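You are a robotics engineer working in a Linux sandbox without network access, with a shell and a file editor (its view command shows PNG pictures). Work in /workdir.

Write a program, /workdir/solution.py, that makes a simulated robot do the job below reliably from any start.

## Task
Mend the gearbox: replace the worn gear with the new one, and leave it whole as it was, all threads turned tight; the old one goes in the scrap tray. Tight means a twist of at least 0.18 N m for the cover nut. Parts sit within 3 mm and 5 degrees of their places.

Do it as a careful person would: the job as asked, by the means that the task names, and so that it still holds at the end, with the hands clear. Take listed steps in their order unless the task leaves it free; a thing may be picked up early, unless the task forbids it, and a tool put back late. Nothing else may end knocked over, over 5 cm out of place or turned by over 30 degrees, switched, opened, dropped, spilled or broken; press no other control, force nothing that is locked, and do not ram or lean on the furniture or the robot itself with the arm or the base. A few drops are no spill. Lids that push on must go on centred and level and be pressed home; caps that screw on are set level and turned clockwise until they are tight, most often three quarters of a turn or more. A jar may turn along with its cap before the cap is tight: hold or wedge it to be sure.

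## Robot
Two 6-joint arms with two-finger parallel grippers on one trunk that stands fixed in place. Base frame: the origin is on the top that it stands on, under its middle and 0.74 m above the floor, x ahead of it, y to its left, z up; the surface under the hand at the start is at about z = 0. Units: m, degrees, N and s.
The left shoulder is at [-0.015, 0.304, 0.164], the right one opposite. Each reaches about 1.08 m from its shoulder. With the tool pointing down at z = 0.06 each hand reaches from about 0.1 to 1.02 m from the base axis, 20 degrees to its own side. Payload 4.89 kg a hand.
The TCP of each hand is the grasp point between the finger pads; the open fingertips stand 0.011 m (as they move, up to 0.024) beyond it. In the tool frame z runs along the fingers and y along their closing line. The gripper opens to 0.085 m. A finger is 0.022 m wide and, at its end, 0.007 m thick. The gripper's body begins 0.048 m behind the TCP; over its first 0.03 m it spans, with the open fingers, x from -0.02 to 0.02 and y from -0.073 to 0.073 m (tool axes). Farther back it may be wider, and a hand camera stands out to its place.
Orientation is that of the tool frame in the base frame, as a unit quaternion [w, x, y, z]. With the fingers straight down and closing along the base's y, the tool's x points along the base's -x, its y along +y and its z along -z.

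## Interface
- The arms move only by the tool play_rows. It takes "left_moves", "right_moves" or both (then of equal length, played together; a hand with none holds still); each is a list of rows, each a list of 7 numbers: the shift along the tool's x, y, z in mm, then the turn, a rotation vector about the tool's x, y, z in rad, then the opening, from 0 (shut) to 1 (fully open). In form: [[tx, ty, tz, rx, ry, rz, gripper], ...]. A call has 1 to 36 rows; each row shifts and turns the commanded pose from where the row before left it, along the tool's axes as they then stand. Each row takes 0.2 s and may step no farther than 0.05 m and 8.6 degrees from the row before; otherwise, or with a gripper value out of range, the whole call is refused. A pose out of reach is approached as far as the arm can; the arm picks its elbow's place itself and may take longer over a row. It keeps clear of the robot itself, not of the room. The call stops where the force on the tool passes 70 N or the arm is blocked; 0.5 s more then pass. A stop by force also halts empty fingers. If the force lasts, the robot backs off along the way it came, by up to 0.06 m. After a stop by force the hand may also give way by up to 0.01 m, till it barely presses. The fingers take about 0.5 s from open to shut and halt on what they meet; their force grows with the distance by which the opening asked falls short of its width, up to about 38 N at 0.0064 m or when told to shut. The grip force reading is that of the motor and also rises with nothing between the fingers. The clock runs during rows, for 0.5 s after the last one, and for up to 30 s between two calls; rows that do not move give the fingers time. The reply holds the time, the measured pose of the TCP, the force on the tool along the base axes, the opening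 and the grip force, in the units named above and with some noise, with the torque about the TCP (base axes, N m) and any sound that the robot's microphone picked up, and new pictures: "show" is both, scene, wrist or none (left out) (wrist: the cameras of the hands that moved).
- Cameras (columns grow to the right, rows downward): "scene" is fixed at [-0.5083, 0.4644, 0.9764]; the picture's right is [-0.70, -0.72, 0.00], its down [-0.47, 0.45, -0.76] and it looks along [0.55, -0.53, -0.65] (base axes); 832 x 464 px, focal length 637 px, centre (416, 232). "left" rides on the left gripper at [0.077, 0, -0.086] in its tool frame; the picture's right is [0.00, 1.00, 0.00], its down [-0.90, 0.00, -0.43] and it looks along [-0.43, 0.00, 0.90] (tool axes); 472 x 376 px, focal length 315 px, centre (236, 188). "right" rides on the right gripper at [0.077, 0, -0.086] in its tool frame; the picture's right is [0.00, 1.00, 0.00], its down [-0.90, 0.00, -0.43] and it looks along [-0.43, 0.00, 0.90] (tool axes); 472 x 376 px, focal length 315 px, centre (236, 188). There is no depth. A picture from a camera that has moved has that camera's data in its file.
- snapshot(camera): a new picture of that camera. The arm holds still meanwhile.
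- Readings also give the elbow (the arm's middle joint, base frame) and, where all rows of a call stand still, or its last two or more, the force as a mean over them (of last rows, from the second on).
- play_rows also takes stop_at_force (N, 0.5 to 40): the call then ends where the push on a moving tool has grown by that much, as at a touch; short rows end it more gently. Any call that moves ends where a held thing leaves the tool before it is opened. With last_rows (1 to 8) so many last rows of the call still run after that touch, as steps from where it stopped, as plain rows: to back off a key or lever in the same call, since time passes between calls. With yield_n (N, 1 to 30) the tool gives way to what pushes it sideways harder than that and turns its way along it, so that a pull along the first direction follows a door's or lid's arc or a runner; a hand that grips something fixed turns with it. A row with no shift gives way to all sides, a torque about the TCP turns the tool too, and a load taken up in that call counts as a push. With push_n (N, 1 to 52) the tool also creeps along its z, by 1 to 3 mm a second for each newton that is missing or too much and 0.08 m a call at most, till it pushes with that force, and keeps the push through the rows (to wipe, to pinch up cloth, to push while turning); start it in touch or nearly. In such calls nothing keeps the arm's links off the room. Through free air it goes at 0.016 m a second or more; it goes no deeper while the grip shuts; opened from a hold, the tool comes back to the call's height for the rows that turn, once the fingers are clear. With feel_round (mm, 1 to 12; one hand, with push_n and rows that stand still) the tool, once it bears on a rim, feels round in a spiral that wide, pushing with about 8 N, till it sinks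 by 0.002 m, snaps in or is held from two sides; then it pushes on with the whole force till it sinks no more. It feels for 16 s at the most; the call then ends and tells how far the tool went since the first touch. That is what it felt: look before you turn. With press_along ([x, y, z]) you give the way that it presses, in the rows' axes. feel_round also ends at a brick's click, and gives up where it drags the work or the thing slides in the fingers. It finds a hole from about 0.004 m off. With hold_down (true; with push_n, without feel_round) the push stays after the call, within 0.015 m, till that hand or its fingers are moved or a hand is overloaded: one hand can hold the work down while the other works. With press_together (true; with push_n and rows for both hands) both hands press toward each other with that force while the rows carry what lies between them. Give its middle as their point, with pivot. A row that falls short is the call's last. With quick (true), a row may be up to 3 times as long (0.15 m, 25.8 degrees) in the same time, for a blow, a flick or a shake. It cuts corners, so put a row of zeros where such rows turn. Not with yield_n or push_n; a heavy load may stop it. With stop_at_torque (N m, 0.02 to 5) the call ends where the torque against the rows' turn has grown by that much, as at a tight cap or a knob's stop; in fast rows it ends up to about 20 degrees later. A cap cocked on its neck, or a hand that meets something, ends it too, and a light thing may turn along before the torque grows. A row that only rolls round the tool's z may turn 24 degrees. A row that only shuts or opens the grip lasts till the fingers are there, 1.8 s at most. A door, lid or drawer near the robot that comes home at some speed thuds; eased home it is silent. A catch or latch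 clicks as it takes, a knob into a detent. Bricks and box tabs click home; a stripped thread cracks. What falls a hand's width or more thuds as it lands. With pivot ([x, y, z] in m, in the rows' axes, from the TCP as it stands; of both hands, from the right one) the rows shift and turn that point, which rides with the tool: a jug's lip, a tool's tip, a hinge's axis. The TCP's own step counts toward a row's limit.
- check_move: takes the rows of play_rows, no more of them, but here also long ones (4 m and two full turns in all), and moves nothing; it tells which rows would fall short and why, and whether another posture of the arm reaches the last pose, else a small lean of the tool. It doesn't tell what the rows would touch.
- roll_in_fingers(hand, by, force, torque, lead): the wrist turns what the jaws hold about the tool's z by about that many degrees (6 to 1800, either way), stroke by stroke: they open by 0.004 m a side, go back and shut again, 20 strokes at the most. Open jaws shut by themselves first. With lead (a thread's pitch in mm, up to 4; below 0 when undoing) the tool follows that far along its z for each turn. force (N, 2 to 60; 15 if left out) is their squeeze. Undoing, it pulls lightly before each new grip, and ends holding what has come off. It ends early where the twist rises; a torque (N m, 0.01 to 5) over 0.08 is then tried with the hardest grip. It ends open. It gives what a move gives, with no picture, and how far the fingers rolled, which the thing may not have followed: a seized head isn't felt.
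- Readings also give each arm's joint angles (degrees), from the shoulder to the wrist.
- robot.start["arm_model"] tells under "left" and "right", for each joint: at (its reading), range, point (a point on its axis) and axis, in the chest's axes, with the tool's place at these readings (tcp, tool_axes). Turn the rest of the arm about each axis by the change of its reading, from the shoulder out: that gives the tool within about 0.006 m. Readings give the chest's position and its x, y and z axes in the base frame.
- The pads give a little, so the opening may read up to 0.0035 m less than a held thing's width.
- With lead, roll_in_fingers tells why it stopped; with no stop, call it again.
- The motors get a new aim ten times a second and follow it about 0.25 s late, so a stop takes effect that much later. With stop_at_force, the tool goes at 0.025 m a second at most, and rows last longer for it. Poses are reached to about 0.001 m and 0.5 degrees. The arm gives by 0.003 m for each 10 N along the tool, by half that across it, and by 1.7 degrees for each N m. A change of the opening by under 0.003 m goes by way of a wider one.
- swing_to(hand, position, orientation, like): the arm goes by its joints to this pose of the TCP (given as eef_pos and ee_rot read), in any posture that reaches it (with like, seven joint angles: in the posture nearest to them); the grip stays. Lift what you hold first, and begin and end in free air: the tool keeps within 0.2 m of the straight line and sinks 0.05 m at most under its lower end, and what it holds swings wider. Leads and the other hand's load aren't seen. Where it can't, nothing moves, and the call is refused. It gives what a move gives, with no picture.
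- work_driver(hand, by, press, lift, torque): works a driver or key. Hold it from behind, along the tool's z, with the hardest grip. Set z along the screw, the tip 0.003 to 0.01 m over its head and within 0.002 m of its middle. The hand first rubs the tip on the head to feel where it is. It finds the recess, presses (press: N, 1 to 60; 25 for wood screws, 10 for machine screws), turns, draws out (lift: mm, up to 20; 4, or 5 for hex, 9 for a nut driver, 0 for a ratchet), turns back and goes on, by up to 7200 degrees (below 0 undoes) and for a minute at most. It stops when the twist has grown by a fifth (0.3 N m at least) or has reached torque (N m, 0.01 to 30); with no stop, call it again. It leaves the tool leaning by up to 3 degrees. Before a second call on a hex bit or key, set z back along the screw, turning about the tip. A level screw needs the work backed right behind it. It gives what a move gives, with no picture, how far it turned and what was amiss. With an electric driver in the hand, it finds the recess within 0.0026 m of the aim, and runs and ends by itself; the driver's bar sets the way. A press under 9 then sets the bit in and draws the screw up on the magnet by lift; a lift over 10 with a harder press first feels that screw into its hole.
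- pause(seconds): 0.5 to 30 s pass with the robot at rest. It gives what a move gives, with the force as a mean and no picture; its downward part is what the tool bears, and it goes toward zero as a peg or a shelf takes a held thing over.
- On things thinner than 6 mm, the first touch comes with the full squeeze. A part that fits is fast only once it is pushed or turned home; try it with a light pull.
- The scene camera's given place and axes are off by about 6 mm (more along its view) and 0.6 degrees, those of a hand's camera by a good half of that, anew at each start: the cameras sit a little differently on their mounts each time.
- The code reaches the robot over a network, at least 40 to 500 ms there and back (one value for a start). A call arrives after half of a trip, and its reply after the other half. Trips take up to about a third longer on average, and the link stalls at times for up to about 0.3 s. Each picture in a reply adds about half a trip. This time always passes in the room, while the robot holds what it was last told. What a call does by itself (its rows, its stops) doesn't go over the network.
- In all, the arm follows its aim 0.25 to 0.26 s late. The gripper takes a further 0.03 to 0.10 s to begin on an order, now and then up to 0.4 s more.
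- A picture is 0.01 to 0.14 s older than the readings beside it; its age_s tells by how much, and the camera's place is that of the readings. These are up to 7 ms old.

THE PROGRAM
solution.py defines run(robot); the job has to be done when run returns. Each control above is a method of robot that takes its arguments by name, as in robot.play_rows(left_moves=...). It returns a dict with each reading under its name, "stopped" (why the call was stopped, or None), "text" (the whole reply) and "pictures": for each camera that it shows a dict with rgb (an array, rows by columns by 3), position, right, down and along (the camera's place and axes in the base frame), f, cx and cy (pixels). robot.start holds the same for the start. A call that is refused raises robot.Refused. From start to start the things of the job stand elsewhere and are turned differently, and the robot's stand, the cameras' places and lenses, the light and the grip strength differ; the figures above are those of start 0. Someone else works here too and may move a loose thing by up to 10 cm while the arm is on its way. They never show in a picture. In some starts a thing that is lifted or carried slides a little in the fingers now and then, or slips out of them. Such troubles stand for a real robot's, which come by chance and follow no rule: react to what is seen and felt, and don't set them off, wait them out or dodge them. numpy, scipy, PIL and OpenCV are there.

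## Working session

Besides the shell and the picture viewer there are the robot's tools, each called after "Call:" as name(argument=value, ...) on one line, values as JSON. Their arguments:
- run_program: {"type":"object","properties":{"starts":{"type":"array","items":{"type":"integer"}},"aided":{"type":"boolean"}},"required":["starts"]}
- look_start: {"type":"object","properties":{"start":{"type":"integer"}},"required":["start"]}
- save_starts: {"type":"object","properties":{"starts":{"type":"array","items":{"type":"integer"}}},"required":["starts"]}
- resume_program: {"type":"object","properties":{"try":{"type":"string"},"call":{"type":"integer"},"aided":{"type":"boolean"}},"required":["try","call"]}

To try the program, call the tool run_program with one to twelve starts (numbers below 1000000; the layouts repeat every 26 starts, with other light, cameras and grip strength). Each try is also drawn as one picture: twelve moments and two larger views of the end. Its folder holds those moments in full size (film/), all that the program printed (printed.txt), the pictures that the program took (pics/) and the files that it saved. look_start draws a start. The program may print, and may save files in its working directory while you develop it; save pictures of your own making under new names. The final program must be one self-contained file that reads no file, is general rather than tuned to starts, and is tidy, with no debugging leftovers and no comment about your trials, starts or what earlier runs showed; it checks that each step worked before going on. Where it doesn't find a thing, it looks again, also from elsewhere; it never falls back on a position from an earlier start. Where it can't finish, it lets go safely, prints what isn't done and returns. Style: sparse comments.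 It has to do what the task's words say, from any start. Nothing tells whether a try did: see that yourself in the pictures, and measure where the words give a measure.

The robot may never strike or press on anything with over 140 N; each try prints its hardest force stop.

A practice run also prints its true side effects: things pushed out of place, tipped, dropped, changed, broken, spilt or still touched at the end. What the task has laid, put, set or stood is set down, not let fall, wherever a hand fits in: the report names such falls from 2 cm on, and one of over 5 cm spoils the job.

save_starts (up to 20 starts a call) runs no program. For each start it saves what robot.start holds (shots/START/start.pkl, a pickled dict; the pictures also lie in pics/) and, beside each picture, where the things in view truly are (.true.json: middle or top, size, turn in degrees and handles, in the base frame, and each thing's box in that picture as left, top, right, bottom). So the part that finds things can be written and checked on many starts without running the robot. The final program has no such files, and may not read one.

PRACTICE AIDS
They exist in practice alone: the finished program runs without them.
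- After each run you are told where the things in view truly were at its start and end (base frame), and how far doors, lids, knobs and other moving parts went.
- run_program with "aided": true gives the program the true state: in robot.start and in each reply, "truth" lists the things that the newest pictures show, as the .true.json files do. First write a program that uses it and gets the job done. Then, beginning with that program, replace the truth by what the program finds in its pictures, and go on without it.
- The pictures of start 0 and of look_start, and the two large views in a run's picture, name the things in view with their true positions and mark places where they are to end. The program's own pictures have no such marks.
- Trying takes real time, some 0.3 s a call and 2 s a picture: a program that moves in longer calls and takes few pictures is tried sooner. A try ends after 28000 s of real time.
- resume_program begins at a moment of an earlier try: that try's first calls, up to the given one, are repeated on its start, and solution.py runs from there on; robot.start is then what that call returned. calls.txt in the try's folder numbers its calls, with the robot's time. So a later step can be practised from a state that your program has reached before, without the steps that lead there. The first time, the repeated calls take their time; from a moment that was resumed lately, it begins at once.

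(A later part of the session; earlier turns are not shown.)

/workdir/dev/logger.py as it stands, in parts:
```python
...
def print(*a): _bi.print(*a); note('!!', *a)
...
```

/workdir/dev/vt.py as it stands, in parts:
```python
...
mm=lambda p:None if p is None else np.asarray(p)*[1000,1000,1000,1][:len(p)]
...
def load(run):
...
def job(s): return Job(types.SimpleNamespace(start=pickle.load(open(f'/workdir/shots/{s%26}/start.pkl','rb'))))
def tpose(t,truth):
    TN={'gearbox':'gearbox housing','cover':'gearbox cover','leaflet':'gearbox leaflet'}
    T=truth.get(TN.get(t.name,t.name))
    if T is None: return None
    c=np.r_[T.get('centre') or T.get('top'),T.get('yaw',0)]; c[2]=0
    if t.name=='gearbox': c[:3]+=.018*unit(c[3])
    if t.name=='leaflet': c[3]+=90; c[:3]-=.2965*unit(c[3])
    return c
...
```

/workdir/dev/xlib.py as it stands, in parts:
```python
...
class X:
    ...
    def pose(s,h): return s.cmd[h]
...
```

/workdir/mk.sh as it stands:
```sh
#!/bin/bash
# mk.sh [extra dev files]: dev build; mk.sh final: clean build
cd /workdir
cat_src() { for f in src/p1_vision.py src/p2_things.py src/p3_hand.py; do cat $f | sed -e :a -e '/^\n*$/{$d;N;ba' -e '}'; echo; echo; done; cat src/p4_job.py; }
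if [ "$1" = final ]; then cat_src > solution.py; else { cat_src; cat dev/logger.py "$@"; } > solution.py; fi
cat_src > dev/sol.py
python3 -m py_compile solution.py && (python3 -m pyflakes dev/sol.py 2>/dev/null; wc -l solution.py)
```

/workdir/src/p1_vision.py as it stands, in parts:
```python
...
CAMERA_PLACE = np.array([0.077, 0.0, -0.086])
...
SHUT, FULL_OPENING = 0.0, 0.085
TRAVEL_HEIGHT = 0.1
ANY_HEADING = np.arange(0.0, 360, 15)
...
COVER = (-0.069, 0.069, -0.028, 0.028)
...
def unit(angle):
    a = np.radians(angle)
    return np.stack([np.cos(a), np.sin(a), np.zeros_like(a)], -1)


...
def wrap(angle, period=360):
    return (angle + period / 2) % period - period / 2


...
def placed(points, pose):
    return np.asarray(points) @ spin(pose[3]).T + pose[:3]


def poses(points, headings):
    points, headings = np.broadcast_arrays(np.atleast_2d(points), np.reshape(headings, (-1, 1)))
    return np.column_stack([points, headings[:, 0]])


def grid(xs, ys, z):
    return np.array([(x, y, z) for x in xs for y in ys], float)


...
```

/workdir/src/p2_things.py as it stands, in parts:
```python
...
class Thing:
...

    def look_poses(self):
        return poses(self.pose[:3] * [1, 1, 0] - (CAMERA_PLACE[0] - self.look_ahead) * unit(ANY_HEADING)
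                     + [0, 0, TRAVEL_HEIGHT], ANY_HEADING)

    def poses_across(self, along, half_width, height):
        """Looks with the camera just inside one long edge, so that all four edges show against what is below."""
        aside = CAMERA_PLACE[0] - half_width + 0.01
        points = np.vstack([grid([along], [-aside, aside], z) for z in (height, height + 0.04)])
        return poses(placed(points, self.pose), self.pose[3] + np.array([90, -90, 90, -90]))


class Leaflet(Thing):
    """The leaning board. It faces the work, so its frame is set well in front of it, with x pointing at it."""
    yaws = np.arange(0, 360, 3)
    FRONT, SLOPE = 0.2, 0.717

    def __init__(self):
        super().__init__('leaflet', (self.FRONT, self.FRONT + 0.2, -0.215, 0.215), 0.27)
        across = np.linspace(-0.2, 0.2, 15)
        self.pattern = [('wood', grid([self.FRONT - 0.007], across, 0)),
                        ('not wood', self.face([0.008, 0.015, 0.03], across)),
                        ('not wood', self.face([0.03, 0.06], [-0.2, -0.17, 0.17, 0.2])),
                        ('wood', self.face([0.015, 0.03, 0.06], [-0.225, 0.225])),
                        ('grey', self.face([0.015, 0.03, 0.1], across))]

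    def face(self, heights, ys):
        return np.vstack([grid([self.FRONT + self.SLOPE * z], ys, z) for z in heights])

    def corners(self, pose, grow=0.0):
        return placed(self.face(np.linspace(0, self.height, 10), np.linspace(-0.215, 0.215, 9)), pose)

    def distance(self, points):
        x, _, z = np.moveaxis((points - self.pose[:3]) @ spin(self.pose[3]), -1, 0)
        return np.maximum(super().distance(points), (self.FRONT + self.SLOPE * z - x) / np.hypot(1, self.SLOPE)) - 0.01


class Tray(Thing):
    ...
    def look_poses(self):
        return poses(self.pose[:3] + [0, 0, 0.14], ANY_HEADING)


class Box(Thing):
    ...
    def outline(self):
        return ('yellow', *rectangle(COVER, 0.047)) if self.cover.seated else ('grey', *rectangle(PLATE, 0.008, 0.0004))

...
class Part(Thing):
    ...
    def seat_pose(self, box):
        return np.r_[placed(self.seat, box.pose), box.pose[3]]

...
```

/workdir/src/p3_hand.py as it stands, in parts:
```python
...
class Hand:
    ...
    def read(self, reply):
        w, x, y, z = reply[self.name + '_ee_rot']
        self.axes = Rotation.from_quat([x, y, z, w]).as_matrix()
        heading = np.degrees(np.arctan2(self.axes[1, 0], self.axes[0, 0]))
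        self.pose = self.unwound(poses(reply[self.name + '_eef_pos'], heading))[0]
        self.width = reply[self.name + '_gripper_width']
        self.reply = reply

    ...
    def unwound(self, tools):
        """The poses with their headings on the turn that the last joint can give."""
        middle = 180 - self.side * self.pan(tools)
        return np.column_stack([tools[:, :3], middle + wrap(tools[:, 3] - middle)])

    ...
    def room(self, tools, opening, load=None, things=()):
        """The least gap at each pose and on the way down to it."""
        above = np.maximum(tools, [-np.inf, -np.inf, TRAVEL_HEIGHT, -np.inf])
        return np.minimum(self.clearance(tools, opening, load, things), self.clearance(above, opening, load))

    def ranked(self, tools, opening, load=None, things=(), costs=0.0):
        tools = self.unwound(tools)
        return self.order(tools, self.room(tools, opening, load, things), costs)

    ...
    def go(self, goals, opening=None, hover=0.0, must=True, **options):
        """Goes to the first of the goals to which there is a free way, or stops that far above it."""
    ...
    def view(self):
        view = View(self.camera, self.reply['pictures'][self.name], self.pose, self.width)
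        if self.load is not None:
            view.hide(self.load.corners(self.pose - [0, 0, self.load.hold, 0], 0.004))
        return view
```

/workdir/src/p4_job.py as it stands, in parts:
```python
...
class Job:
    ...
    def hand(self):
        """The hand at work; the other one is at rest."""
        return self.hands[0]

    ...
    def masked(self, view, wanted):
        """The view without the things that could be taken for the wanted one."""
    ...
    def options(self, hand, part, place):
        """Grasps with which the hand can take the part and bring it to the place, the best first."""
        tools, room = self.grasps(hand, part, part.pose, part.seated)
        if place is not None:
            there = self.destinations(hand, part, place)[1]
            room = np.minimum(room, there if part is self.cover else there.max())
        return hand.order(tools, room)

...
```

```bash
cd /workdir; cat src/p4_job.py; cat dev/logger.py dev/m2.py dev/vt.py
```

```text
# ---------------------------------------------------------------- the job

UP = np.array([0, 0, 1.0, 0])
SURVEY_HEIGHT = 0.38
VIEWPOINTS = [(0.16, -0.06), (0.26, 0.0), (0.14, -0.18)]
MAP_STEP = 0.005
MAP_X, MAP_Y = np.arange(-0.2, 0.5, MAP_STEP), np.arange(-0.45, 0.45, MAP_STEP)


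class Job:
    def __init__(self, robot):
        self.nut, self.cover = Nut(), Cover()
        self.leaflet, self.box, self.scrap = Leaflet(), Box(self.cover), Tray('scrap tray', 'red')
        self.idler = Gear('idler', 'blue', 0.014, (0, 0, 0.028), STUD_TOP, 0.016)
        self.worn, self.new = (Gear(name, colour, 0.018, (-0.026, 0, 0.019), SHAFT_TOP, 0.012)
                               for name, colour in (('worn gear', 'wood'), ('new gear', 'white')))
        self.new.seated = False
        self.parts = [self.nut, self.cover, self.idler, self.worn, self.new]
        self.hands = [Hand(robot, 'left'), Hand(robot, 'right')]
        for hand, other in (self.hands, self.hands[::-1]):
            hand.other, hand.obstacles = other, [self.leaflet]
        self.bare = None
        self.missing = None
        self.undone = 0.0

    @property
    def hand(self):
        """The hand at work; the other one is at rest."""
        return self.hands[0]

    def lying(self, *but):
        """The things that are known to be on the table."""
        things = [self.box, self.scrap] + [part for part in self.parts if not part.seated]
        return [thing for thing in things if thing.pose is not None and thing not in (*but, self.hand.load)]

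    def use(self, hand):
        if hand is not self.hand:
            self.hand.retire()
            self.hands.reverse()

    # Looking

    def survey(self, viewpoint):
        """Looks all round from above, and notes the leaflet and where the table is bare."""
        hand, views, (x, y) = self.hand, [], viewpoint
        for tool in sorted(hand.unwound(poses([x, hand.side * y, SURVEY_HEIGHT], [0, 90, 180, 270])),
                           key=lambda tool: tool[3], reverse=bool(hand.pose[3] > 180)):
            if hand.go([tool], SHUT, must=False, show='wrist'):
                views.append(hand.view())
        if not views:
            raise Trouble('the table cannot be surveyed')
        if hand.camera.wood is None:
            hand.camera.learn_wood(views)
        self.leaflet.spot(views, 0.2)
        wood, seen = top_view(views, 'wood', MAP_X, MAP_Y, 0)
        self.bare = np.where(seen > 0, wood > 0.4, False if self.bare is None else self.bare)
        return views

    def masked(self, view, wanted):
        """The view without the things that could be taken for the wanted one."""
        view = copy.copy(view)
        for thing in (self.leaflet, *self.lying(wanted), *(part for part in self.parts if part.seated)):
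            if thing.pose is not None and (thing is self.leaflet or thing.kind == wanted.kind):
                if not (thing is self.cover and thing.seated):
                    view.hide(thing.corners(thing.pose, 0.002))
        return view

    def inspect(self, thing):
        """Measures a thing from close by; gives the view, or None if it is not near where it was last seen."""
        hand, misses = self.hand, 0
        opening = hand.opening if hand.load else FULL_OPENING
        for _ in range(4):
            before = thing.pose.copy()
            tools = hand.ranked(thing.look_poses(), max(opening, hand.width), hand.load)
            tools = [tool for tool in tools if not misses or abs(tool[3] - hand.pose[3]) > 50]
            if misses > 1 or not hand.go(tools, opening, must=False, show='wrist'):
                break
            view = hand.view()
            if not thing.measure(self.masked(view, thing)):
                misses += 1
            elif apart(before, thing.pose) < 0.012 and abs(wrap(thing.pose[3] - before[3])) < 10:
                return view
        return None

    def locate(self, thing):
        """Measures a thing, searching the table for it if need be; gives the view of it."""
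        self.missing, viewpoints = thing, list(VIEWPOINTS)
        while (view := self.inspect(thing)) is None:
            if self.hand.load or not viewpoints:
                raise Trouble(f'the {thing.name} is not to be found')
            thing.spot([self.masked(view, thing) for view in self.survey(viewpoints.pop(0))])
        self.missing = None
        for part in self.parts:
            if part.seated:
                part.pose = part.seat_pose(self.box)
        return view

    def calibrate(self):
        """Finds how the camera sits on its mount from views of the cover's outline from several sides."""
        hand, target = self.hand, self.box if self.cover.seated else self.cover
        shifts = np.vstack([grid(*[np.linspace(-0.06, 0.06, 5)] * 2, z) for z in (0, 0.04, 0.08)])
        costs = np.tile(np.linalg.norm(shifts, axis=1), 4) / 0.02
        views = []
        for turn, aside, height in ((0, 0, 0.11), (0, 0.075, 0.125), (90, 0, 0.22), (180, 0.075, 0.125)):
            headings = views[0].heading + np.array([turn, -turn]) if views else target.pose[3] + np.array([0, 180])
            wishes = [np.r_[target.pose[:2], height] + side * aside * unit(heading + 90) + shifts
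                      for heading in headings for side in (-1, 1)]
            tools = hand.ranked(poses(np.vstack(wishes), np.repeat(headings, 2 * len(shifts))), FULL_OPENING, costs=costs)
            if hand.go(tools, FULL_OPENING, must=False, show='wrist'):
                views.append(self.masked(hand.view(), target))
        if len(views) > 2 and target.spot(views, 0.06, near=True):
            pose, fit = fit_outline(views, target.outline, target.pose, calibrate=True)
            if fit > 0.7:
                target.pose, hand.camera.calibrated = pose, True
                return
        hand.camera.error = np.zeros(6)
        target.spot([self.masked(view, target) for view in self.survey(VIEWPOINTS[0])])
        raise Trouble(f'the {hand.name} camera could not be checked')

    # Handling

    def grasps(self, hand, part, pose, seated):
        """TCP poses that hold the part at this pose, and which of them are free for the hand."""
        tools = hand.unwound(poses(pose[:3] + [0, 0, part.hold], part.headings(pose, seated)))
        things = self.lying(part, self.scrap, *([self.box] if seated else []))
        return tools, hand.room(tools, part.opening, None, things)

    def destinations(self, hand, part, place):
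        if place is self.box:
            return self.grasps(hand, part, part.seat_pose(self.box), True)
        return self.grasps(hand, part, self.scrap.pose + TRAY_FLOOR * UP, False)

    def options(self, hand, part, place):
        """Grasps with which the hand can take the part and bring it to the place, the best first."""
        tools, room = self.grasps(hand, part, part.pose, part.seated)
        if place is not None:
            there = self.destinations(hand, part, place)[1]
            room = np.minimum(room, there if part is self.cover else there.max())
        return hand.order(tools, room)

    def approach(self, part, place):
        """Brings a hand that can do it over the measured part; tells whether it can also reach the place."""
        for _ in range(3):
            for goal in (place, None):
                able = [hand for hand in self.hands if self.options(hand, part, goal)]
                if able:
                    break
            else:
                raise Trouble(f'the {part.name} is out of reach')
            self.use(able[0])
            if self.hand.camera.wood is None:
                self.survey(VIEWPOINTS[0])
            if not self.hand.camera.calibrated:
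                self.calibrate()
            self.locate(self.box if part.seated else part)
            tools = self.options(self.hand, part, goal)
            if tools:
                self.hand.go(tools, part.opening, hover=0.022)
                return goal is place
        raise Trouble(f'the {part.name} keeps moving')

    def grasp(self, part):
        hand = self.hand
        goal = np.r_[part.pose[:3] + [0, 0, part.hold], hand.pose[3]]
        blocked = hand.shift(goal + 0.008 * UP, stop_at_force=6)
        if not blocked and part.kind == 'gear':
            hand.align(goal + 0.008 * UP)
            blocked = hand.settle(goal[2] - 0.004, 3) and hand.pose[2] > goal[2] + TRAY_FLOOR + 0.003
        elif not blocked:
            hand.align(goal)
        if blocked:
            raise Trouble(f'something is in the way at the {part.name}')
        hand.grip(SHUT)
        if abs(hand.width - part.width + 0.001) > 0.004:
            raise Trouble(f'the fingers missed the {part.name}')

    def lift(self, part):
        hand = self.hand
        hand.take(part)
        if hand.shift(hand.pose + (part.rest - part.seat[2] + 0.005 if part.seated else 0.01) * UP, stop_at_force=9):
            hand.release()
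            raise Trouble(f'the {part.name} does not come off')
        part.seated = False

    def regrip(self, pose):
        hand = self.hand
        hand.grip(self.nut.opening)
        hand.roll(pose[3] - hand.pose[3])
        hand.align(pose)
        hand.grip(SHUT)
        if abs(hand.width - self.nut.width) > 0.004:
            raise Trouble('the fingers missed the cover nut')

    def unscrew(self):
        hand = self.hand
        low, high = hand.stroke(self.nut.opening)
        start = self.nut.pose[:3] + [0, 0, self.nut.hold]
        while self.undone < 15 * 360:
            self.regrip(np.r_[start, low] + THREAD_PITCH * min(self.undone / 360, 7) * UP)
            hand.roll(high - low, lead=THREAD_PITCH)
            self.undone += high - low
            if not hand.tug():
                return
        raise Trouble('the cover nut does not come undone')

    def parking(self, part):
        """TCP poses that set the held part on bare table near the gearbox."""
        hand = self.hand
        cells = grid(MAP_X, MAP_Y, 0)
        taken = np.min([thing.distance(cells) for thing in (self.leaflet, *self.lying()) if thing.pose is not None], 0) < 0.002
        room = distance_transform_edt(np.pad(self.bare & ~taken.reshape(self.bare.shape), 1))[1:-1, 1:-1] * MAP_STEP
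        tools = np.vstack([poses(cells[room.ravel() > 0.035][::3], heading) for heading in range(0, 360, 30)])
        rim = frame(part.bounds, 0, 0) if part is self.cover else circle(part.bounds[1])[0]
        points = tools[:, None, :3] + rim[:, :1] * unit(tools[:, 3:]) + rim[:, 1:2] * unit(tools[:, 3:] + 90)
        margin = map_coordinates(room, [(points[..., 0] - MAP_X[0]) / MAP_STEP, (points[..., 1] - MAP_Y[0]) / MAP_STEP],
                                 order=1).min(1)
        costs = np.hypot(*(tools[:, :2] - self.box.pose[:2]).T) / 0.1 + 2 * ramp(margin, 0.035, 0.01)
        best = [i for i in np.argsort(costs) if margin[i] > 0.01][:1200]
        tools, costs = tools[best] + part.hold * UP, costs[best]
        either = [hand.other.room(hand.other.unwound(tools + [0, 0, 0, turn]), part.opening) for turn in (0, 180)]
        return hand.ranked(tools, part.opening, part, self.lying(), costs + 2 * (np.max(either, 0) < 0.005))

    def set_down(self, part, tools):
        """Lowers the held part at the first of the poses that can be reached, and lets go once it stands."""
        hand = self.hand
        hand.go(tools, hover=0.02)
        level = hand.pose[2] - 0.02
        if not hand.settle(level - 0.008) or hand.pose[2] > level + 0.009:
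            self.bare &= np.hypot(*np.meshgrid(MAP_X - hand.pose[0], MAP_Y - hand.pose[1], indexing='ij')) > 0.03
            raise Trouble(f'the {part.name} does not stand there')
        hand.release()

    def park(self, part):
        self.set_down(part, self.parking(part))

    def insert(self, part):
        """Lowers the held part over the stud or shaft, feeling for the hole if it does not slide on."""
        hand = self.hand
        self.locate(self.box)
        tools, room = self.destinations(hand, part, self.box)
        if part is self.cover:
            room[np.abs(wrap(tools[:, 3] + hand.load_offset[3] - self.box.pose[3])) > 90] = -1
        hover = part.rest - part.seat[2] + 0.007
        hand.go(hand.order(tools, room), hover=hover)
        hand.align(hand.tool_for(part.seat_pose(self.box)) + hover * UP)
        home = part.hold + (part.rest if part is self.nut else part.seat[2])
        for feeling in (True, True, False):
            if not hand.settle(home - 0.009, yield_n=1):
                break
            if hand.pose[2] < home + 0.007:
                return
            if feeling:
                hand.play([hand.row()] * 2, push_n=6, feel_round=4)
        raise Trouble(f'the {part.name} does not go on')

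    def start_thread(self):
        hand = self.hand
        low, high = hand.stroke(self.nut.opening)
        hand.roll(high - hand.pose[3])
        hand.roll(low - high, push_n=5)
        if not hand.tug():
            raise Trouble('the thread of the cover nut did not take')
        self.undone -= high - low

    # Steps

    def fetch(self, part, place=None):
        """Takes the part in a hand that can reach the place, by way of the table if no hand reaches both."""
        for _ in range(2):
            direct = self.approach(part, place)
            self.grasp(part)
            if part is self.nut and part.seated:
                self.unscrew()
            self.lift(part)
            if direct:
                return
            self.park(part)
        raise Trouble(f'no hand can bring the {part.name} to the {place.name}')

    def get_ready(self):
        for hand in self.hands:
            hand.shift(np.r_[hand.pose[:2], max(hand.pose[2], SURVEY_HEIGHT), hand.pose[3]], 0.04)
        self.hands.sort(key=lambda hand: hand.side * hand.pose[1])
        self.use(self.hand.other)
        wanted = [self.box, self.scrap, self.new]
        for viewpoint in VIEWPOINTS:
            views = self.survey(viewpoint)
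            wanted = [thing for thing in wanted if not thing.spot([self.masked(view, thing) for view in views])]
            if not wanted:
                break
        else:
            raise Trouble(f'the {wanted[0].name} is not to be found')
        for part in self.parts[:4]:
            part.pose = part.seat_pose(self.box)

    def take_off(self, part):
        if part.seated:
            self.fetch(part)
            self.park(part)

    def discard(self, part):
        if part.seated or self.scrap.distance(part.pose[:3]) > -0.01:
            self.fetch(part, self.scrap)
            self.locate(self.scrap)
            self.set_down(part, self.hand.order(*self.destinations(self.hand, part, self.scrap)))
        self.locate(part)
        if self.scrap.distance(part.pose[:3]) > -0.01:
            raise Trouble(f'the {part.name} is not in the scrap tray')

    def put_on(self, part):
        if not part.seated:
            self.fetch(part, self.box)
            self.insert(part)
            if part is self.nut:
                self.start_thread()
            self.hand.release()
            part.seated = True
        if not part.in_seat(self.locate(self.box), self.box):
            raise Trouble(f'the {part.name} is not in its seat')

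    def tighten(self, nut):
        hand = self.hand
        self.approach(nut, None)
        start = nut.pose[:3] + [0, 0, nut.hold]
        hand.shift(np.r_[start, hand.pose[3]] + 0.008 * UP, stop_at_force=6)
        low, high = hand.stroke(nut.opening)
        while self.undone > -720:
            self.regrip(np.r_[start, high] + THREAD_PITCH * np.clip(self.undone / 360, 0, 7) * UP)
            stop = hand.roll(low - high, 23 if self.undone > 900 else 6, lead=THREAD_PITCH, stop_at_torque=TIGHT)
            self.undone -= high - hand.pose[3]
            if stop:
                hand.grip(nut.opening)
                return
        raise Trouble('the cover nut does not get tight')

    def recover(self):
        """Gets the hand clear and empty, and looks for what went missing."""
        hand, part = self.hand, self.hand.load
        if part and hand.lost():
            hand.release()
            part.seated = False
        elif not part and hand.opening == SHUT and hand.pose[2] < TRAVEL_HEIGHT:
            hand.grip(min(hand.width + 0.014, FULL_OPENING))
        if hand.pose[2] < TRAVEL_HEIGHT - 0.005:
            hand.shift(np.r_[hand.pose[:2], TRAVEL_HEIGHT, hand.pose[3]], stop_at_force=9)
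        if hand.load:
            self.park(part)
        if self.missing:
            self.locate(self.missing)

    def attempt(self, step, *args):
        for tries in range(6):
            try:
                if tries:
                    self.recover()
                return step(*args)
            except Trouble as trouble:
                print(f'Trouble: {trouble}.')
        raise Trouble('giving up')

    def run(self):
        steps = [('find the things', self.get_ready)]
        steps += [(f'take off the {part.name}', self.take_off, part) for part in (self.nut, self.cover, self.idler)]
        steps += [('put the worn gear in the scrap tray', self.discard, self.worn)]
        steps += [(f'put on the {part.name}', self.put_on, part) for part in (self.new, self.idler, self.cover, self.nut)]
        steps += [('tighten the cover nut', self.tighten, self.nut)]
        try:
            while steps:
                self.attempt(*steps[0][1:])
                steps.pop(0)
            print('The gearbox is mended.')
        except Trouble:
            print('Not done: ' + '; '.join(step[0] for step in steps) + '.')


def run(robot):
    Job(robot).run()


# ---- dev only
import pickle as _pk, time as _tm, traceback as _tb, builtins as _bi
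np.set_printoptions(precision=1, suppress=True, linewidth=200)
LOG = dict(views=[], truth={}, states=[])
_out = open('trace.txt', 'w', buffering=1)
def note(*a): _bi.print(*a, file=_out)
def print(*a): _bi.print(*a); note('!!', *a)
mm = lambda p: None if p is None else np.asarray(p) * [1000, 1000, 1000, 1][:len(p)]
class Proxy:
    def __init__(s, r): s.r = r; s.start = r.start; s.Refused = r.Refused; s.n = 0; s.clock = 0; s.see(r.start)
    def see(s, L):
        for t in L.get('truth') or []: LOG['truth'][t['name']] = t
    def check_move(s, **k):
        L = s.r.check_move(**k); s.n += 1
        if 'fall short' in L['text']: note('   #%d check' % s.n, L['text'][:200])
        return L
    def play_rows(s, **k):
        L = s.r.play_rows(**k); s.n += 1; s.see(L); s.clock = L['clock']
        h = 'left' if 'left_moves' in k else 'right'; q = L[h + '_ee_rot']; R = Rotation.from_quat(q[1:] + q[:1]).as_matrix()
        ex = ' | '.join(l for l in L['text'].split('\n') if l and not l.startswith(('clock', 'left_', 'right_', 'chest', 'left joints', 'right joints', 'head pan')) and 'truth' not in l[:10])
        note('   #%d %.0fs %s r%d' % (s.n, L['clock'], h[0], len(k[h + '_moves'])), ','.join('%s=%s' % (a[:7], b) for a, b in k.items() if 'moves' not in a), mm(L[h + '_eef_pos']), 'az%.1f' % np.degrees(np.arctan2(R[1, 0], R[0, 0])), 't%.1f' % np.degrees(np.arccos(min(1, -R[2, 2]))),
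             'F', L.get(h + '_mean force') or L[h + '_force'], 'T', L[h + '_ft_torque'][2], 'w%.1f' % (L[h + '_gripper_width'] * 1000), ex[:150])
        if 'leant' in ex or 'blocked' in ex: print('LEAN', s.n, ex[:120])
        return L
def _wrap(cls, name, after=None):
    f = getattr(cls, name)
    def g(self, *a, **k):
        if after is None: note(name, *[getattr(x, 'name', '') for x in a])
        r = f(self, *a, **k)
        if after: after(self, r, *a)
        return r
    setattr(cls, name, g)
TN = {'gearbox': 'gearbox housing', 'cover': 'gearbox cover', 'leaflet': 'gearbox leaflet', 'idler': 'idler gear'}
def tpose(t):
    T = LOG['truth'].get(TN.get(t.name, t.name)) or next((v for k, v in LOG['truth'].items() if t.name in k), None)
    if T is None: return None
    c = np.r_[T.get('centre') or T.get('top'), T.get('yaw', 0)]
    if t.name == 'gearbox': c[:3] += .018 * unit(c[3])
    if t.name == 'leaflet': c[3] += 90; c[:3] -= .2965 * unit(c[3])
    return c
def _seen(kind):
    def f(t, r, *a):
        T = tpose(t); note('  >', kind, t.name, r, mm(t.pose), *(['err', mm(t.pose - T)[[0, 1]], '%.1f' % wrap(t.pose[3] - T[3])] if T is not None and t.pose is not None else []))
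    return f
for _n in ('use', 'survey', 'calibrate', 'locate', 'approach', 'grasp', 'lift', 'unscrew', 'park', 'set_down', 'insert', 'start_thread', 'recover'):
    if hasattr(Job, _n): _wrap(Job, _n)
for _c in (Nut, Cover, Gear): _wrap(_c, 'in_seat', lambda t, r, *a: note('  > in_seat', t.name, r))
_wrap(Thing, 'spot', _seen('spot'))
for _c in (Thing, Gear, Tray): _wrap(_c, 'measure', _seen('measure'))
def _v(h, v):
    P = h.reply['pictures'][h.name]
    LOG['views'].append(dict(n=h.robot.n, hand=h.name, pic={**P, 'rgb': None}, png=cv2.imencode('.png', P['rgb'])[1], tool=h.pose, w=h.width, load=h.load and h.load.name, err=h.camera.error.copy(), wood=h.camera.wood, truth=h.reply.get('truth')))
_wrap(Hand, 'view', _v)
_m, _fo, _ft = match, fit_outline, fit_teeth
def match(*a):
    r = _m(*a); note('    match %.2f' % r[0]); return r
def fit_outline(views, *a, **k):
    r = _fo(views, *a, **k); note('    outline %.2f' % r[1], *(['CAL', np.degrees(views[0].camera.error[:3]).round(2).tolist(), views[0].camera.error[3:] * 1000] if k else [])); return r
def fit_teeth(*a):
    r = _ft(*a); note('    teeth %.2f' % r[1], mm(r[0])); return r
_att = Job.attempt
def _attempt(self, step, *a):
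    rb = self.hand.robot
    for h in self.hands: h.robot = None; h.reply = {k: v for k, v in h.reply.items() if k != 'pictures'}
    LOG['states'].append((rb.n, step.__name__, [x.name for x in a], _dump(self)))
    for h in self.hands: h.robot = rb
    note('== STEP', step.__name__, *[x.name for x in a], 'after call', rb.n, 'clock', rb.clock)
    return _att(self, step, *a)
Job.attempt = _attempt
def _dump(j):
    return dict(order=[h.name for h in j.hands], bare=None if j.bare is None else j.bare.copy(), undone=j.undone,
                cams={h.name: copy.deepcopy(vars(h.camera)) for h in j.hands}, opening={h.name: (h.opening, h.span, h.resting) for h in j.hands},
                things={t.name: (None if t.pose is None else t.pose.copy(), getattr(t, 'seated', None)) for t in (j.leaflet, j.box, j.scrap, *j.parts)})
def main(job): job.run()
def run(robot):
    rb = Proxy(robot); t0 = _tm.process_time()
    try: main(Job(rb))
    except Exception: print(_tb.format_exc()[-900:])
    print('clock', rb.clock, 'calls', rb.n, 'cpu %.0f' % (_tm.process_time() - t0))
    LOG['start'] = {k: v for k, v in robot.start.items() if k != 'pictures'}
    _pk.dump(LOG, open('log.pkl', 'wb'))
TIGHT = 0.08
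def main(job):
    job.run()
    h = job.hand
    if not job.nut.seated or apart(h.pose, job.box.pose) > .005 or h.pose[2] > .09: return
    low, high = h.stroke(.04)
    job.regrip(np.r_[job.box.pose[:2], .074, high])
    out = []
    for i in range(30):
        h.play([h.row(turn=(0, 0, np.radians(4)))] + [h.row()] * 2)
        out.append('%.0f:%.2f' % (high - h.pose[3], h.reply[h.name + '_ft_torque'][2]))
        if abs(h.reply[h.name + '_ft_torque'][2]) > .6: break
    print(' '.join(out))
    h.grip(.04); job.locate(job.box)
import sys,pickle,time,numpy as np,cv2,types
exec(open('/workdir/dev/sol.py').read())
np.set_printoptions(precision=1,suppress=True,linewidth=220)
mm=lambda p:None if p is None else np.asarray(p)*[1000,1000,1000,1][:len(p)]
def load9(s):
    d=pickle.load(open(f'/workdir/runs/009_start{s}/log.pkl','rb')); C={'left':Camera(),'right':Camera()}; V=[]
    for e in d['log']:
        if e['hand']=='scene': continue
        v=View(C[e['hand']],e['pic'],np.r_[e['pos'],0],e['w']); v.tag=e['tag']; v.e=e; V.append(v)
    for c in C.values():
        vs=[v for v in V if v.camera is c]
        if vs: c.learn_wood(vs[:3])
    return d['truth'],V
def load(run):
    d=pickle.load(open(f'/workdir/runs/{run}/log.pkl','rb')); V=[]
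    for e in d['views']:
        c=Camera(); c.error=e['err']; c.wood=e['wood']
        if c.wood is None: c.wood=next((x['wood'] for x in d['views'] if x['hand']==e['hand'] and x['wood'] is not None),None)
        v=View(c,{**e['pic'],'rgb':cv2.imdecode(e['png'],1)},e['tool'],e['w']); v.e=e; v.n=e['n']; V.append(v)
    for h in ('left','right'):
        vs=[v for v in V if v.e['hand']==h]
        if vs and vs[0].camera.wood is None:
            vs[0].camera.learn_wood(vs[:4])
            for v in vs: v.camera.wood=vs[0].camera.wood
    return d,V
def img(v,sc=1): return cv2.resize(np.clip(v.rgb[:,:,::-1]*min(3,230/np.percentile(v.rgb,98)),0,255).astype('u1'),None,fx=sc,fy=sc,interpolation=cv2.INTER_CUBIC)
def draw(v,pts,col=(0,255,0),im=None,sc=2):
    if im is None: im=img(v,sc)
    for p in pts: cv2.circle(im,tuple(np.round(((np.clip(p,-1e3,1e3)+.5)*sc-.5)*16).astype(int)),12,col,-1,cv2.LINE_AA,4)
    return im
def tile(ims,cols,out='a.png'):
    ims=list(ims)
    while len(ims)%cols: ims.append(ims[0]*0)
    cv2.imwrite('/workdir/dev/'+out,np.vstack([np.hstack(ims[i:i+cols]) for i in range(0,len(ims),cols)]))
def job(s): return Job(types.SimpleNamespace(start=pickle.load(open(f'/workdir/shots/{s%26}/start.pkl','rb'))))
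def tpose(t,truth):
    TN={'gearbox':'gearbox housing','cover':'gearbox cover','leaflet':'gearbox leaflet'}
    T=truth.get(TN.get(t.name,t.name))
    if T is None: return None
    c=np.r_[T.get('centre') or T.get('top'),T.get('yaw',0)]; c[2]=0
    if t.name=='gearbox': c[:3]+=.018*unit(c[3])
    if t.name=='leaflet': c[3]+=90; c[:3]-=.2965*unit(c[3])
    return c
def ortho(V,xs,ys,z=0):
    P=np.stack([*np.meshgrid(xs,ys,indexing='ij'),np.full((len(xs),len(ys)),z)],-1); tot=0;n=0
    for v in V:
        px=v.pixels(P); s=v.sees(px); tot=tot+s[...,None]*np.stack([v.sample(v.rgb[:,:,c],px) for c in(2,1,0)],-1); n=n+s
    im=tot/np.maximum(n,1)[...,None]; return np.clip(im*min(3,220/np.percentile(im,98)),0,255).astype('u1')
def restore(d,k,j=None,s=0):
    j=Job(types.SimpleNamespace(start=d['start'])); st=d['states'][k][3]
    j.hands.sort(key=lambda h:st['order'].index(h.name)); j.bare=st['bare']; j.undone=st['undone']
    for h in j.hands: vars(h.camera).update(st['cams'][h.name])
    for t in (j.leaflet,j.box,j.scrap,*j.parts):
        t.pose,se=st['things'][t.name]
        if se is not None: t.seated=se
    return j
```

```bash
cd /workdir; cat dev/t8.py; cat dev/t11.py; cat dev/t12.py; cat runs/015_start33/trace.txt | cut -c1-170 | sed -n 1,140p
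```

```text
from vt import *
np.set_printoptions(precision=0,suppress=True,linewidth=220)
j=job(14); h=j.hands[0]
xs=np.arange(.2,-.03,-.001)
ref={0:[80,66,54,29,5],270:[128,109,84,60,36],180:[110,100,90,67,40]}
def lim(z,az,o):
    P=h.unwound(poses(grid(xs,[0],z),az)); c,r,ok=h.body(P,o)
    g=((np.linalg.norm(c[:,2:,None]-MAST,axis=-1)-MAST_RADII).min(-1)-r[2:]); i=np.argmax(g.min(1)<0); return '%d(%d)'%(xs[i]*1000,g[i].argmin()+2)
for az in ref: print(az,[lim(z,az,.085) for z in(.01,.05,.1,.2,.3)],ref[az])
print(lim(.0795,0,0),57.5,len(h.body(h.pose[None],.08)[1]))
j=job(10); h=j.hands[0]; W=h.way_to_rest
print(h.span,np.hstack([h.clearance(np.linspace(a,b,6),.085) for a,b in zip(W,W[1:])])*1000,h.pan(W))
L=pickle.load(open('layouts.pkl','rb'))
for s,T in L.items():
    j=job(s)
    for t in (j.leaflet,j.box,j.scrap,j.new): t.pose=tpose(t,T)
    for p in j.parts[:4]: p.pose=p.seat_pose(j.box)
    o=[]
    for h in j.hands:
        f=lambda a:'%4d'%max(-99,a.max()*1000)
        g=lambda p:j.grasps(h,p,p.pose,p.seated)[1]
        lk=lambda t:f(h.clearance(h.unwound(t.look_poses()),.085))
        up=lambda P:f(np.minimum(P[1],h.clearance(P[0]*[1,1,0,1]+.1*UP,.026)))
        a=lk(j.box); j.box.closed=False; b=lk(j.box); j.box.closed=True
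        o.append(f'{h.name[0]}{h.span*1000:4.0f} nut{(g(j.nut)>0).sum():3d} cov{f(g(j.cover))} worn{up(j.grasps(h,j.worn,j.worn.pose,True))} look{a}{b} new{up(j.grasps(h,j.new,j.new.pose,False))}{lk(j.new)} scr{up(j.destinations(h,j.worn,j.scrap))}{lk(j.scrap)}')
    print('%2d'%s,' | '.join(o))
from vt import *
import vt
ls=least_squares
def l2(*a,**k):
    r=ls(*a,**k); l2.x=r.x; return r
vt.least_squares=l2
for r in ('015_start46','015_start33'):
    d,V=load(r); j=restore(d,1); c=Camera(); c.wood=V[0].camera.wood
    W=V[4:8]
    for v in V: v.camera=c
    j.box.spot(W,.06,near=True)
    p,f=fit_outline(W,j.box.outline,j.box.pose,calibrate=True); print(mm(p),f,np.degrees(c.error[:3]),c.error[3:]*1000,'swell',l2.x[0]*.2)
    for v in V[4:13]:
        if v.tool[2]>.3 if hasattr(v,'tool') else v.e['tool'][2]>.3: continue
        j.cover.seated=v.n<100 or '33' in r
        q,f=fit_outline([v],j.box.outline,p); print('  ',v.n,mm(q-p),'%.2f %.2f'%(f,l2.x[0]*.2))
from vt import *
def show(v,out,P,reach=4,sc=2):
    f=find_edges(v,out,P,reach); px=v.pixels(placed(f[0],P)); res=((f[2]-px)*f[3]).sum(1)
    im=img(v,sc)
    for p,a,r in zip(px,f[3],res):
        q=(p+.5)*sc-.5; cv2.line(im,tuple(q.round().astype(int)),tuple((q+a*r*20).round().astype(int)),(0,255,0),1)
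    return im
if __name__=='__main__':
    d,V=load('015_start46'); j=restore(d,1); c=Camera(); c.wood=V[0].camera.wood; W=V[4:8]
    for v in V: v.camera=c
    p,f=fit_outline(W,j.box.outline,j.box.pose,calibrate=True)
    ims=[show(v,j.box.outline,p)[:600] for v in V[4:9]]
    j.cover.seated=False; ims.append(show(V[12],j.box.outline,p,10)[:600])
    tile([cv2.resize(i,None,fx=.75,fy=.75,interpolation=cv2.INTER_AREA) for i in ims],2)
    print([ (v.n,v.e['pic'].get('age_s')) for v in V[4:13]])
== STEP get_ready after call 0 clock 0
   #1 1s l r4  [647.1 304.9 382.1] az180.0 t0.1 F [-0.2, -1.3, 0.3] T -0.03 w85.1 
   #2 2s r r2  [ 542.3 -143.7  380.6] az180.0 t0.0 F [-0.4, 0.4, 0.4] T -0.03 w85.2 
use left
   #4 5s r r8  [268.8  -0.7 418.3] az180.0 t0.1 F [-0.5, 0.5, 0.1] T 0.01 w85.2 
   #5 8s r r13  [  -7.  -157.5  706.9] az180.0 t0.1 F [-0.1, -0.4, -0.1] T -0.05 w85.2 
survey 
   #7 13s l r24 show=wrist [159.9 -60.8 378.7] az0.1 t0.4 F [0.7, -0.3, 0.1] T 0.01 w0.0 
   #9 17s l r13 show=wrist [160.1 -58.3 380. ] az89.8 t0.1 F [0.5, 0.1, -0.4] T -0.03 w0.0 
   #11 20s l r13 show=wrist [159.7 -60.9 380.3] az-179.8 t0.3 F [0.3, 0.1, 0.0] T 0.0 w0.0 
   #13 23s l r13 show=wrist [160.6 -58.3 379.6] az-90.2 t0.1 F [0.3, -0.2, 0.4] T -0.02 w0.0 
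    match 0.71
  > spot leaflet True [ 66. -12.   0. 180.]
    match 0.83
  > spot gearbox True [126.  24.   0. 105.] err [ 2.3 -0.2] -2.0
    match 0.93
  > spot scrap tray True [ 26. 224.   0.  24.] err [ 3. -3.] -90.0
    match 0.87
  > spot new gear True [  18. -240.    0.    0.] err [2. 1.] -102.0
== STEP take_off cover nut after call 13 clock 23.3
approach cover nut 
use left
calibrate
   #15 29s l r9 show=wrist [124.5  22.3 109.7] az-75.0 t0.2 F [0.0, 0.7, -0.3] T 0.02 w85.3 
   #17 31s l r3 show=wrist [199.2  46.  126.6] az-75.2 t0.5 F [-0.2, 0.3, 0.1] T 0.03 w85.3 
   #19 34s l r13 show=wrist [125.4 -37.8 219.3] az-165.1 t0.3 F [-0.6, 0.6, -0.2] T 0.01 w85.3 
   #21 38s l r13 show=wrist [197.4  43.4 123.9] az105.2 t0.4 F [-0.5, 1.1, -0.1] T -0.02 w85.3 
    match 0.87
  > spot gearbox True [122.  22.   0. 110.] err [-1.7 -2.2] 3.0
    outline 0.99 [-0.5 -0.1 -0.4] [-1.9  1.6 -0.1]
locate gearbox
   #23 40s l r3 show=wrist [127.2   9.6 111.7] az107.0 t0.3 F [0.4, 0.4, -0.4] T -0.03 w85.3 
    match 0.60
  > spot gearbox True [127.9  18.1   0.  285. ] err [ 4.2 -6.1] 178.0
    outline 0.97
  > measure gearbox True [124.2  24.8   0.  287. ] err [0.4 0.5] -180.0
   #25 41s l r2 show=wrist [130.4   8.2 110.2] az107.0 t0.3 F [0.0, 0.9, 0.4] T 0.01 w85.3 
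    match 0.58
  > spot gearbox False [124.2  24.8   0.  287. ] err [0.4 0.5] -180.0
  > measure gearbox False [124.2  24.8   0.  287. ] err [0.4 0.5] -180.0
survey 
   #27 45s l r15 show=wrist [160.7 -59.5 378.1] az-0.1 t0.4 F [0.1, 0.5, -0.2] T -0.04 w0.0 
   #29 48s l r13 show=wrist [161.3 -60.3 381.8] az89.9 t0.3 F [0.5, -0.9, -0.7] T 0.0 w0.0 
   #31 52s l r13 show=wrist [159.1 -61.2 379.9] az-179.9 t0.3 F [0.1, -0.6, -0.4] T -0.03 w0.0 
   #33 55s l r13 show=wrist [161.2 -59.4 379.5] az-89.7 t0.1 F [0.5, 0.0, 1.0] T -0.01 w0.0 
    match 0.72
  > spot leaflet True [ 62.  -8.   0. 180.] err [-3.5 -2.2] -1.0
    match 0.95
  > spot gearbox True [126.  24.   0. 105.] err [ 2.3 -0.2] -2.0
   #35 62s l r22 show=wrist [128.7   8.9 110.6] az104.7 t0.3 F [0.1, 0.1, 0.1] T 0.0 w85.2 
    match 0.61
  > spot gearbox True [128.  18.   0. 285.] err [ 4.3 -6.2] 178.0
    outline 0.98
  > measure gearbox True [124.3  24.7   0.  287.1] err [0.6 0.5] -179.9
   #37 64s l r2 show=wrist [128.7   8.1 109.9] az107.1 t0.2 F [0.5, 0.4, -0.9] T 0.01 w85.2 
    match 0.54
  > spot gearbox False [124.3  24.7   0.  287.1] err [0.6 0.5] -179.9
  > measure gearbox False [124.3  24.7   0.  287.1] err [0.6 0.5] -179.9
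survey 
   #39 67s l r15 show=wrist [262.3   1.2 381. ] az-0.2 t0.4 F [0.1, -0.3, 0.1] T -0.04 w0.0 
   #41 71s l r13 show=wrist [259.8   0.1 378.3] az90.4 t0.2 F [0.2, -0.2, -0.5] T 0.0 w0.0 
   #43 74s l r13 show=wrist [260.2  -0.3 379.2] az-180.0 t0.5 F [-0.4, 0.1, -0.2] T 0.0 w0.0 
   #45 77s l r13 show=wrist [259.5  -1.2 381.1] az-89.9 t0.4 F [0.5, -0.7, 0.3] T 0.02 w0.0 
    match 0.59
  > spot leaflet False [ 62.  -8.   0. 180.] err [-3.5 -2.2] -1.0
    match 0.94
  > spot gearbox True [126.  24.   0. 105.] err [ 2.3 -0.2] -2.0
   #47 85s l r23 show=wrist [130.1   9.5 111.6] az105.0 t0.1 F [0.8, 0.1, -0.6] T -0.01 w84.8 
    match 0.58
  > spot gearbox False [126.  24.   0. 105.] err [ 2.3 -0.2] -2.0
  > measure gearbox False [126.  24.   0. 105.] err [ 2.3 -0.2] -2.0
survey 
   #49 89s l r15 show=wrist [ 137.6 -182.2  380.8] az0.0 t0.3 F [-0.3, 0.1, -0.2] T 0.03 w0.0 
   #51 92s l r13 show=wrist [ 142.4 -179.4  378.6] az89.8 t0.4 F [-0.2, -0.4, 0.0] T -0.01 w0.0 
   #53 95s l r13 show=wrist [ 139.5 -180.4  379.5] az-179.8 t0.4 F [0.5, -0.3, -0.5] T 0.02 w0.0 
   #55 99s l r13 show=wrist [ 140.8 -181.2  379.3] az-90.3 t0.1 F [0.1, 0.3, 0.3] T 0.0 w0.0 
    match 0.70
  > spot leaflet True [ 70.   8.   0. 183.] err [ 4.5 13.8] 2.0
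    match 0.91
  > spot gearbox True [122.  24.   0. 105.] err [-1.7 -0.2] -2.0
   #57 106s l r22 show=wrist [124.9   8.8 110.7] az105.2 t0.3 F [0.2, -1.1, -0.2] T 0.02 w85.0 
    match 0.64
  > spot gearbox True [128.  18.   0. 285.] err [ 4.3 -6.2] 178.0
    outline 1.00
  > measure gearbox True [124.   24.7   0.  287.1] err [0.2 0.5] -179.9
   #59 107s l r2 show=wrist [128.5   8.  110.7] az106.8 t0.2 F [0.7, 0.3, 0.1] T 0.02 w85.0 
    match 0.62
  > spot gearbox True [98.  -1.3  0.  40. ] err [-25.8 -25.5] -67.0
    outline 0.22
  > measure gearbox False [88.4  8.7  0.  17.1] err [-35.3 -15.6] -89.9
   #61 111s l r13 show=wrist [ 72.7   4.9 109.6] az17.2 t0.2 F [-0.4, -0.8, -0.2] T 0.02 w85.0 
    match 0.82
  > spot gearbox True [124.4  18.7   0.  110. ] err [ 0.7 -5.6] 3.0
    outline 0.98
  > measure gearbox True [124.7  24.3   0.  107.1] err [1.  0.1] 0.1
   #63 114s l r13 show=wrist [128.    8.1 108.7] az107.2 t0.4 F [-0.3, -0.6, 0.7] T -0.03 w85.0 
    match 0.53
  > spot gearbox False [124.7  24.3   0.  107.1] err [1.  0.1] 0.1
  > measure gearbox False [124.7  24.3   0.  107.1] err [1.  0.1] 0.1
!! Trouble: the gearbox is not to be found.
recover
locate gearbox
   #65 116s l r2 show=wrist [129.9   8.8 109.8] az107.2 t0.3 F [-0.6, 0.1, 0.3] T 0.04 w85.0 
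    match 0.52
  > spot gearbox False [124.7  24.3   0.  107.1] err [1.  0.1] 0.1
  > measure gearbox False [124.7  24.3   0.  107.1] err [1.  0.1] 0.1
survey 
   #67 119s l r15 show=wrist [161.7 -62.4 380.5] az-0.3 t0.4 F [-0.4, -0.4, -0.6] T -0.01 w0.0 
   #69 123s l r13 show=wrist [159.7 -60.4 380.6] az90.3 t0.3 F [0.7, 0.2, -0.8] T 0.02 w0.0 
   #71 126s l r13 show=wrist [160.5 -60.  380.8] az179.9 t0.4 F [0.9, 0.1, -0.5] T -0.01 w0.0 
   #73 129s l r13 show=wrist [159.3 -59.9 379.2] az-90.2 t0.3 F [-0.4, 0.2, 0.0] T 0.03 w0.0 
    match 0.71
  > spot leaflet True [ 70.  12.   0. 183.] err [ 4.5 17.8] 2.0
    match 0.95
  > spot gearbox True [126.  24.   0. 105.] err [ 2.3 -0.2] -2.0
   #75 137s l r22 show=wrist [131.7   5.4 109.4] az104.9 t0.2 F [-0.7, 0.9, 0.5] T 0.0 w85.1 
    match 0.55
  > spot gearbox False [126.  24.   0. 105.] err [ 2.3 -0.2] -2.0
  > measure gearbox False [126.  24.   0. 105.] err [ 2.3 -0.2] -2.0
survey 
   #77 141s l r15 show=wrist [260.7   3.7 380.4] az0.0 t0.5 F [-0.1, 0.0, -0.3] T 0.02 w0.2 
   #79 144s l r13 show=wrist [257.5  -1.1 380.6] az90.2 t0.3 F [-0.8, 0.6, 0.5] T -0.01 w0.2 
   #81 147s l r13 show=wrist [260.6   0.1 380.5] az-180.0 t0.4 F [0.5, 0.5, -0.2] T 0.04 w0.2 
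   #83 150s l r13 show=wrist [260.2  -0.1 380.3] az-90.0 t0.4 F [0.1, 0.5, -0.3] T 0.01 w0.2 
    match 0.59
  > spot leaflet False [ 70.  12.   0. 183.] err [ 4.5 17.8] 2.0
    match 0.94
  > spot gearbox True [126.  24.   0. 105.] err [ 2.3 -0.2] -2.0
   #85 158s l r23 show=wrist [131.4   7.3 109.4] az105.0 t0.2 F [0.8, -0.2, 0.0] T -0.02 w84.7 
    match 0.53
  > spot gearbox False [126.  24.   0. 105.] err [ 2.3 -0.2] -2.0
  > measure gearbox False [126.  24.   0. 105.] err [ 2.3 -0.2] -2.0
survey 
   #87 162s l r15 show=wrist [ 139.1 -179.8  381.1] az-0.1 t0.1 F [-1.2, -0.6, 0.5] T 0.03 w0.0 
   #89 165s l r13 show=wrist [ 141.5 -180.7  377.8] az90.2 t0.3 F [-0.5, -0.3, 0.3] T 0.02 w0.0 
   #91 169s l r13 show=wrist [ 140.2 -179.6  381.2] az179.9 t0.5 F [-0.6, -0.2, 0.2] T 0.01 w0.0 
   #93 172s l r13 show=wrist [ 139.9 -179.1  380.7] az-89.7 t0.4 F [0.2, -0.6, -0.2] T -0.01 w0.0 
    match 0.70
  > spot leaflet True [ 70.   8.   0. 183.] err [ 4.5 13.8] 2.0
    match 0.91
```

```bash
cd /workdir; python3 - <<'EOF'
import re
p='src/p2_things.py'; s=open(p).read()
old=s[s.index("    def look_poses(self):\n        return poses(self.pose[:3] * [1, 1, 0]"):s.index("class Leaflet")]
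new='''    def look_poses(self):
        """TCP poses from which to measure it, and how much each is to be avoided."""
        below = self.pose[:3] * [1, 1, 0] - (CAMERA_PLACE[0] - self.look_ahead) * unit(ANY_HEADING)
        return poses(below + [0, 0, TRAVEL_HEIGHT], ANY_HEADING), 0.0

    def poses_across(self, along, half_width, height, sides=(-1, 1)):
        """Looks with the camera just inside a long edge, so that all four edges show against what is below."""
        side, turn, rise = (a.ravel() for a in np.meshgrid(sides, [0, -13, 13, -26, 26], [0, 0.04, 0.08]))
        cameras = np.column_stack([np.full(len(side), along), side * (half_width - 0.01), height + rise])
        headings = self.pose[3] + 90 * side + turn
        tools = poses(placed(cameras, self.pose) - CAMERA_PLACE[0] * unit(headings), headings)
        return tools, np.abs(turn) / 10 + rise / 0.03


'''
s=s.replace(old,new)
s=s.replace("return poses(self.pose[:3] + [0, 0, 0.14], ANY_HEADING)","return poses(self.pose[:3] + [0, 0, 0.14], ANY_HEADING), 0.0")
open(p,'w').write(s)
p='src/p4_job.py'; s=open(p).read()
s=s.replace('''            tools = hand.ranked(thing.look_poses(), max(opening, hand.width), hand.load)
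''','''            tools, costs = thing.look_poses()
            tools = hand.ranked(tools, max(opening, hand.width), hand.load, costs=costs)
''')
old=s[s.index("        shifts = np.vstack([grid(*[np.linspace(-0.06"):s.index("        if len(views) > 2 and target.spot")]
new='''        first = np.sign(wrap(hand.pose[3] - target.pose[3]))
        height, views = target.outline[1][0, 2] + 0.093, []
        for side, along, rise in ((first, 0, 0), (first, 0.04, 0.08), (-first, -0.04, 0.08), (-first, 0, 0)):
            tools, costs = target.poses_across(along, COVER[3], height + rise, [side])
            if hand.go(hand.ranked(tools, FULL_OPENING, costs=costs), FULL_OPENING, must=False, show='wrist'):
                views.append(self.masked(hand.view(), target))
'''
s=s.replace(old,new)
open(p,'w').write(s)
EOF
./mk.sh dev/m2.py; cd dev; cat > t13.py <<'EOF'
from vt import *
L=pickle.load(open('layouts.pkl','rb'))
for s,T in L.items():
    j=job(s)
    for t in (j.leaflet,j.box,j.scrap,j.new): t.pose=tpose(t,T)
    for p in j.parts[:4]: p.pose=p.seat_pose(j.box)
    j.hands.sort(key=lambda hand: hand.side * hand.pose[1]); j.hands.reverse()
    o=[]
    for h in j.hands:
        r=[]
        for side,along,rise in ((1,0,0),(1,.04,.08),(-1,-.04,.08),(-1,0,0)):
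            tl,c=j.box.poses_across(along,COVER[3],.14+rise,[side]); tl=h.unwound(tl); room=h.room(tl,.085)
            c=np.where(room>0,c,99); r.append('%4.1f'%c.min())
        o.append(h.name[0]+' '+' '.join(r)+' nut%3d'%len(j.options(h,j.nut,None)))
    print('%2d'%s,mm(j.box.pose).round(),' | '.join(o))
EOF
python3 t13.py
```

```text
1206 solution.py
 0 [141. -81.   0. -81.] r  0.0  2.6  0.0  0.0 nut 22 | l  0.0  0.0  0.0  0.0 nut 22
 1 [135.  82.   0. -95.] l  0.0  0.0  0.0  0.0 nut 22 | r  0.0  0.0  0.0  0.0 nut 22
 2 [171. -24.   0. -99.] r  0.0 99.0  0.0  0.0 nut 22 | l  0.0  0.0  0.0  0.0 nut 23
 3 [229. -46.   0. -54.] r  0.0 99.0  0.0  0.0 nut 23 | l  0.0  0.0  0.0  0.0 nut 22
 4 [213. -38.   0. -68.] r  1.3 99.0  0.0  0.0 nut 22 | l  0.0  0.0  0.0  0.0 nut 22
 5 [ 130.  -29.    0. -118.] r  0.0 99.0  1.3  1.3 nut 23 | l  0.0  0.0  0.0  0.0 nut 22
 6 [163.  15.   0.  98.] l  0.0  0.0  0.0  0.0 nut 22 | r  0.0  0.0 99.0  0.0 nut 23
 7 [124.  24.   0. 107.] l  1.3 99.0  0.0  0.0 nut 23 | r  0.0  0.0 99.0  0.0 nut 22
 8 [ 175.  -24.    0. -103.] r  0.0 99.0  0.0  0.0 nut 22 | l  0.0  0.0  0.0  0.0 nut 23
 9 [204. -27.   0. -79.] r  0.0  0.0  0.0  0.0 nut 22 | l  0.0  0.0  0.0  0.0 nut 22
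10 [ 198. -124.    0.  -41.] r  1.3  0.0  0.0  0.0 nut 22 | l  0.0  0.0  0.0  0.0 nut 23
11 [ 193.  -32.    0. -116.] r  0.0  0.0  0.0  0.0 nut 22 | l  0.0  0.0  0.0  0.0 nut 23
12 [ 176.  -32.    0. -109.] r  0.0 99.0  0.0  0.0 nut 22 | l  0.0  0.0  0.0  0.0 nut 23
13 [132.  24.   0.  94.] l  0.0 99.0  1.3  1.3 nut 23 | r  0.0  0.0 99.0  0.0 nut 22
14 [129.  77.   0. -81.] l  0.0  0.0  0.0  0.0 nut 22 | r  0.0  0.0  0.0  0.0 nut 22
15 [109.  20.   0. -89.] l  0.0  0.0  0.0  0.0 nut 22 | r  0.0 99.0  0.0  0.0 nut 22
16 [218. -36.   0. -93.] r  1.3 99.0  0.0  0.0 nut 22 | l  0.0  0.0  0.0  0.0 nut 22
17 [ 113. -141.    0. -104.] r  0.0  1.3  0.0  0.0 nut 22 | l  0.0  0.0  0.0  0.0 nut 22
18 [197. -85.   0. -83.] r  0.0  0.0  0.0  0.0 nut 23 | l  0.0  0.0  0.0  0.0 nut 23
19 [186. -25.   0. -99.] r  0.0 99.0  0.0  0.0 nut 22 | l  0.0  0.0  0.0  0.0 nut 23
20 [224. -35.   0. -90.] r  1.3 99.0  0.0  0.0 nut 22 | l  0.0  0.0  0.0  0.0 nut 22
21 [184. -30.   0. -67.] l  0.0  0.0  1.3  0.0 nut 23 | r  2.6 99.0  0.0  0.0 nut 22
22 [138.  73.   0. -68.] l  0.0  0.0  0.0  0.0 nut 22 | r  0.0  1.3  0.0  0.0 nut 22
23 [ 222.  -35.    0. -115.] r  0.0 99.0  0.0  0.0 nut 22 | l  0.0  0.0  0.0  0.0 nut 22
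24 [186.  31.   0. -82.] l  0.0  0.0  0.0  0.0 nut 22 | r  0.0  2.6  0.0  0.0 nut 23
25 [ 163.  -22.    0. -115.] r  0.0 99.0  0.0  0.0 nut 22 | l  0.0  0.0  0.0  0.0 nut 23
```

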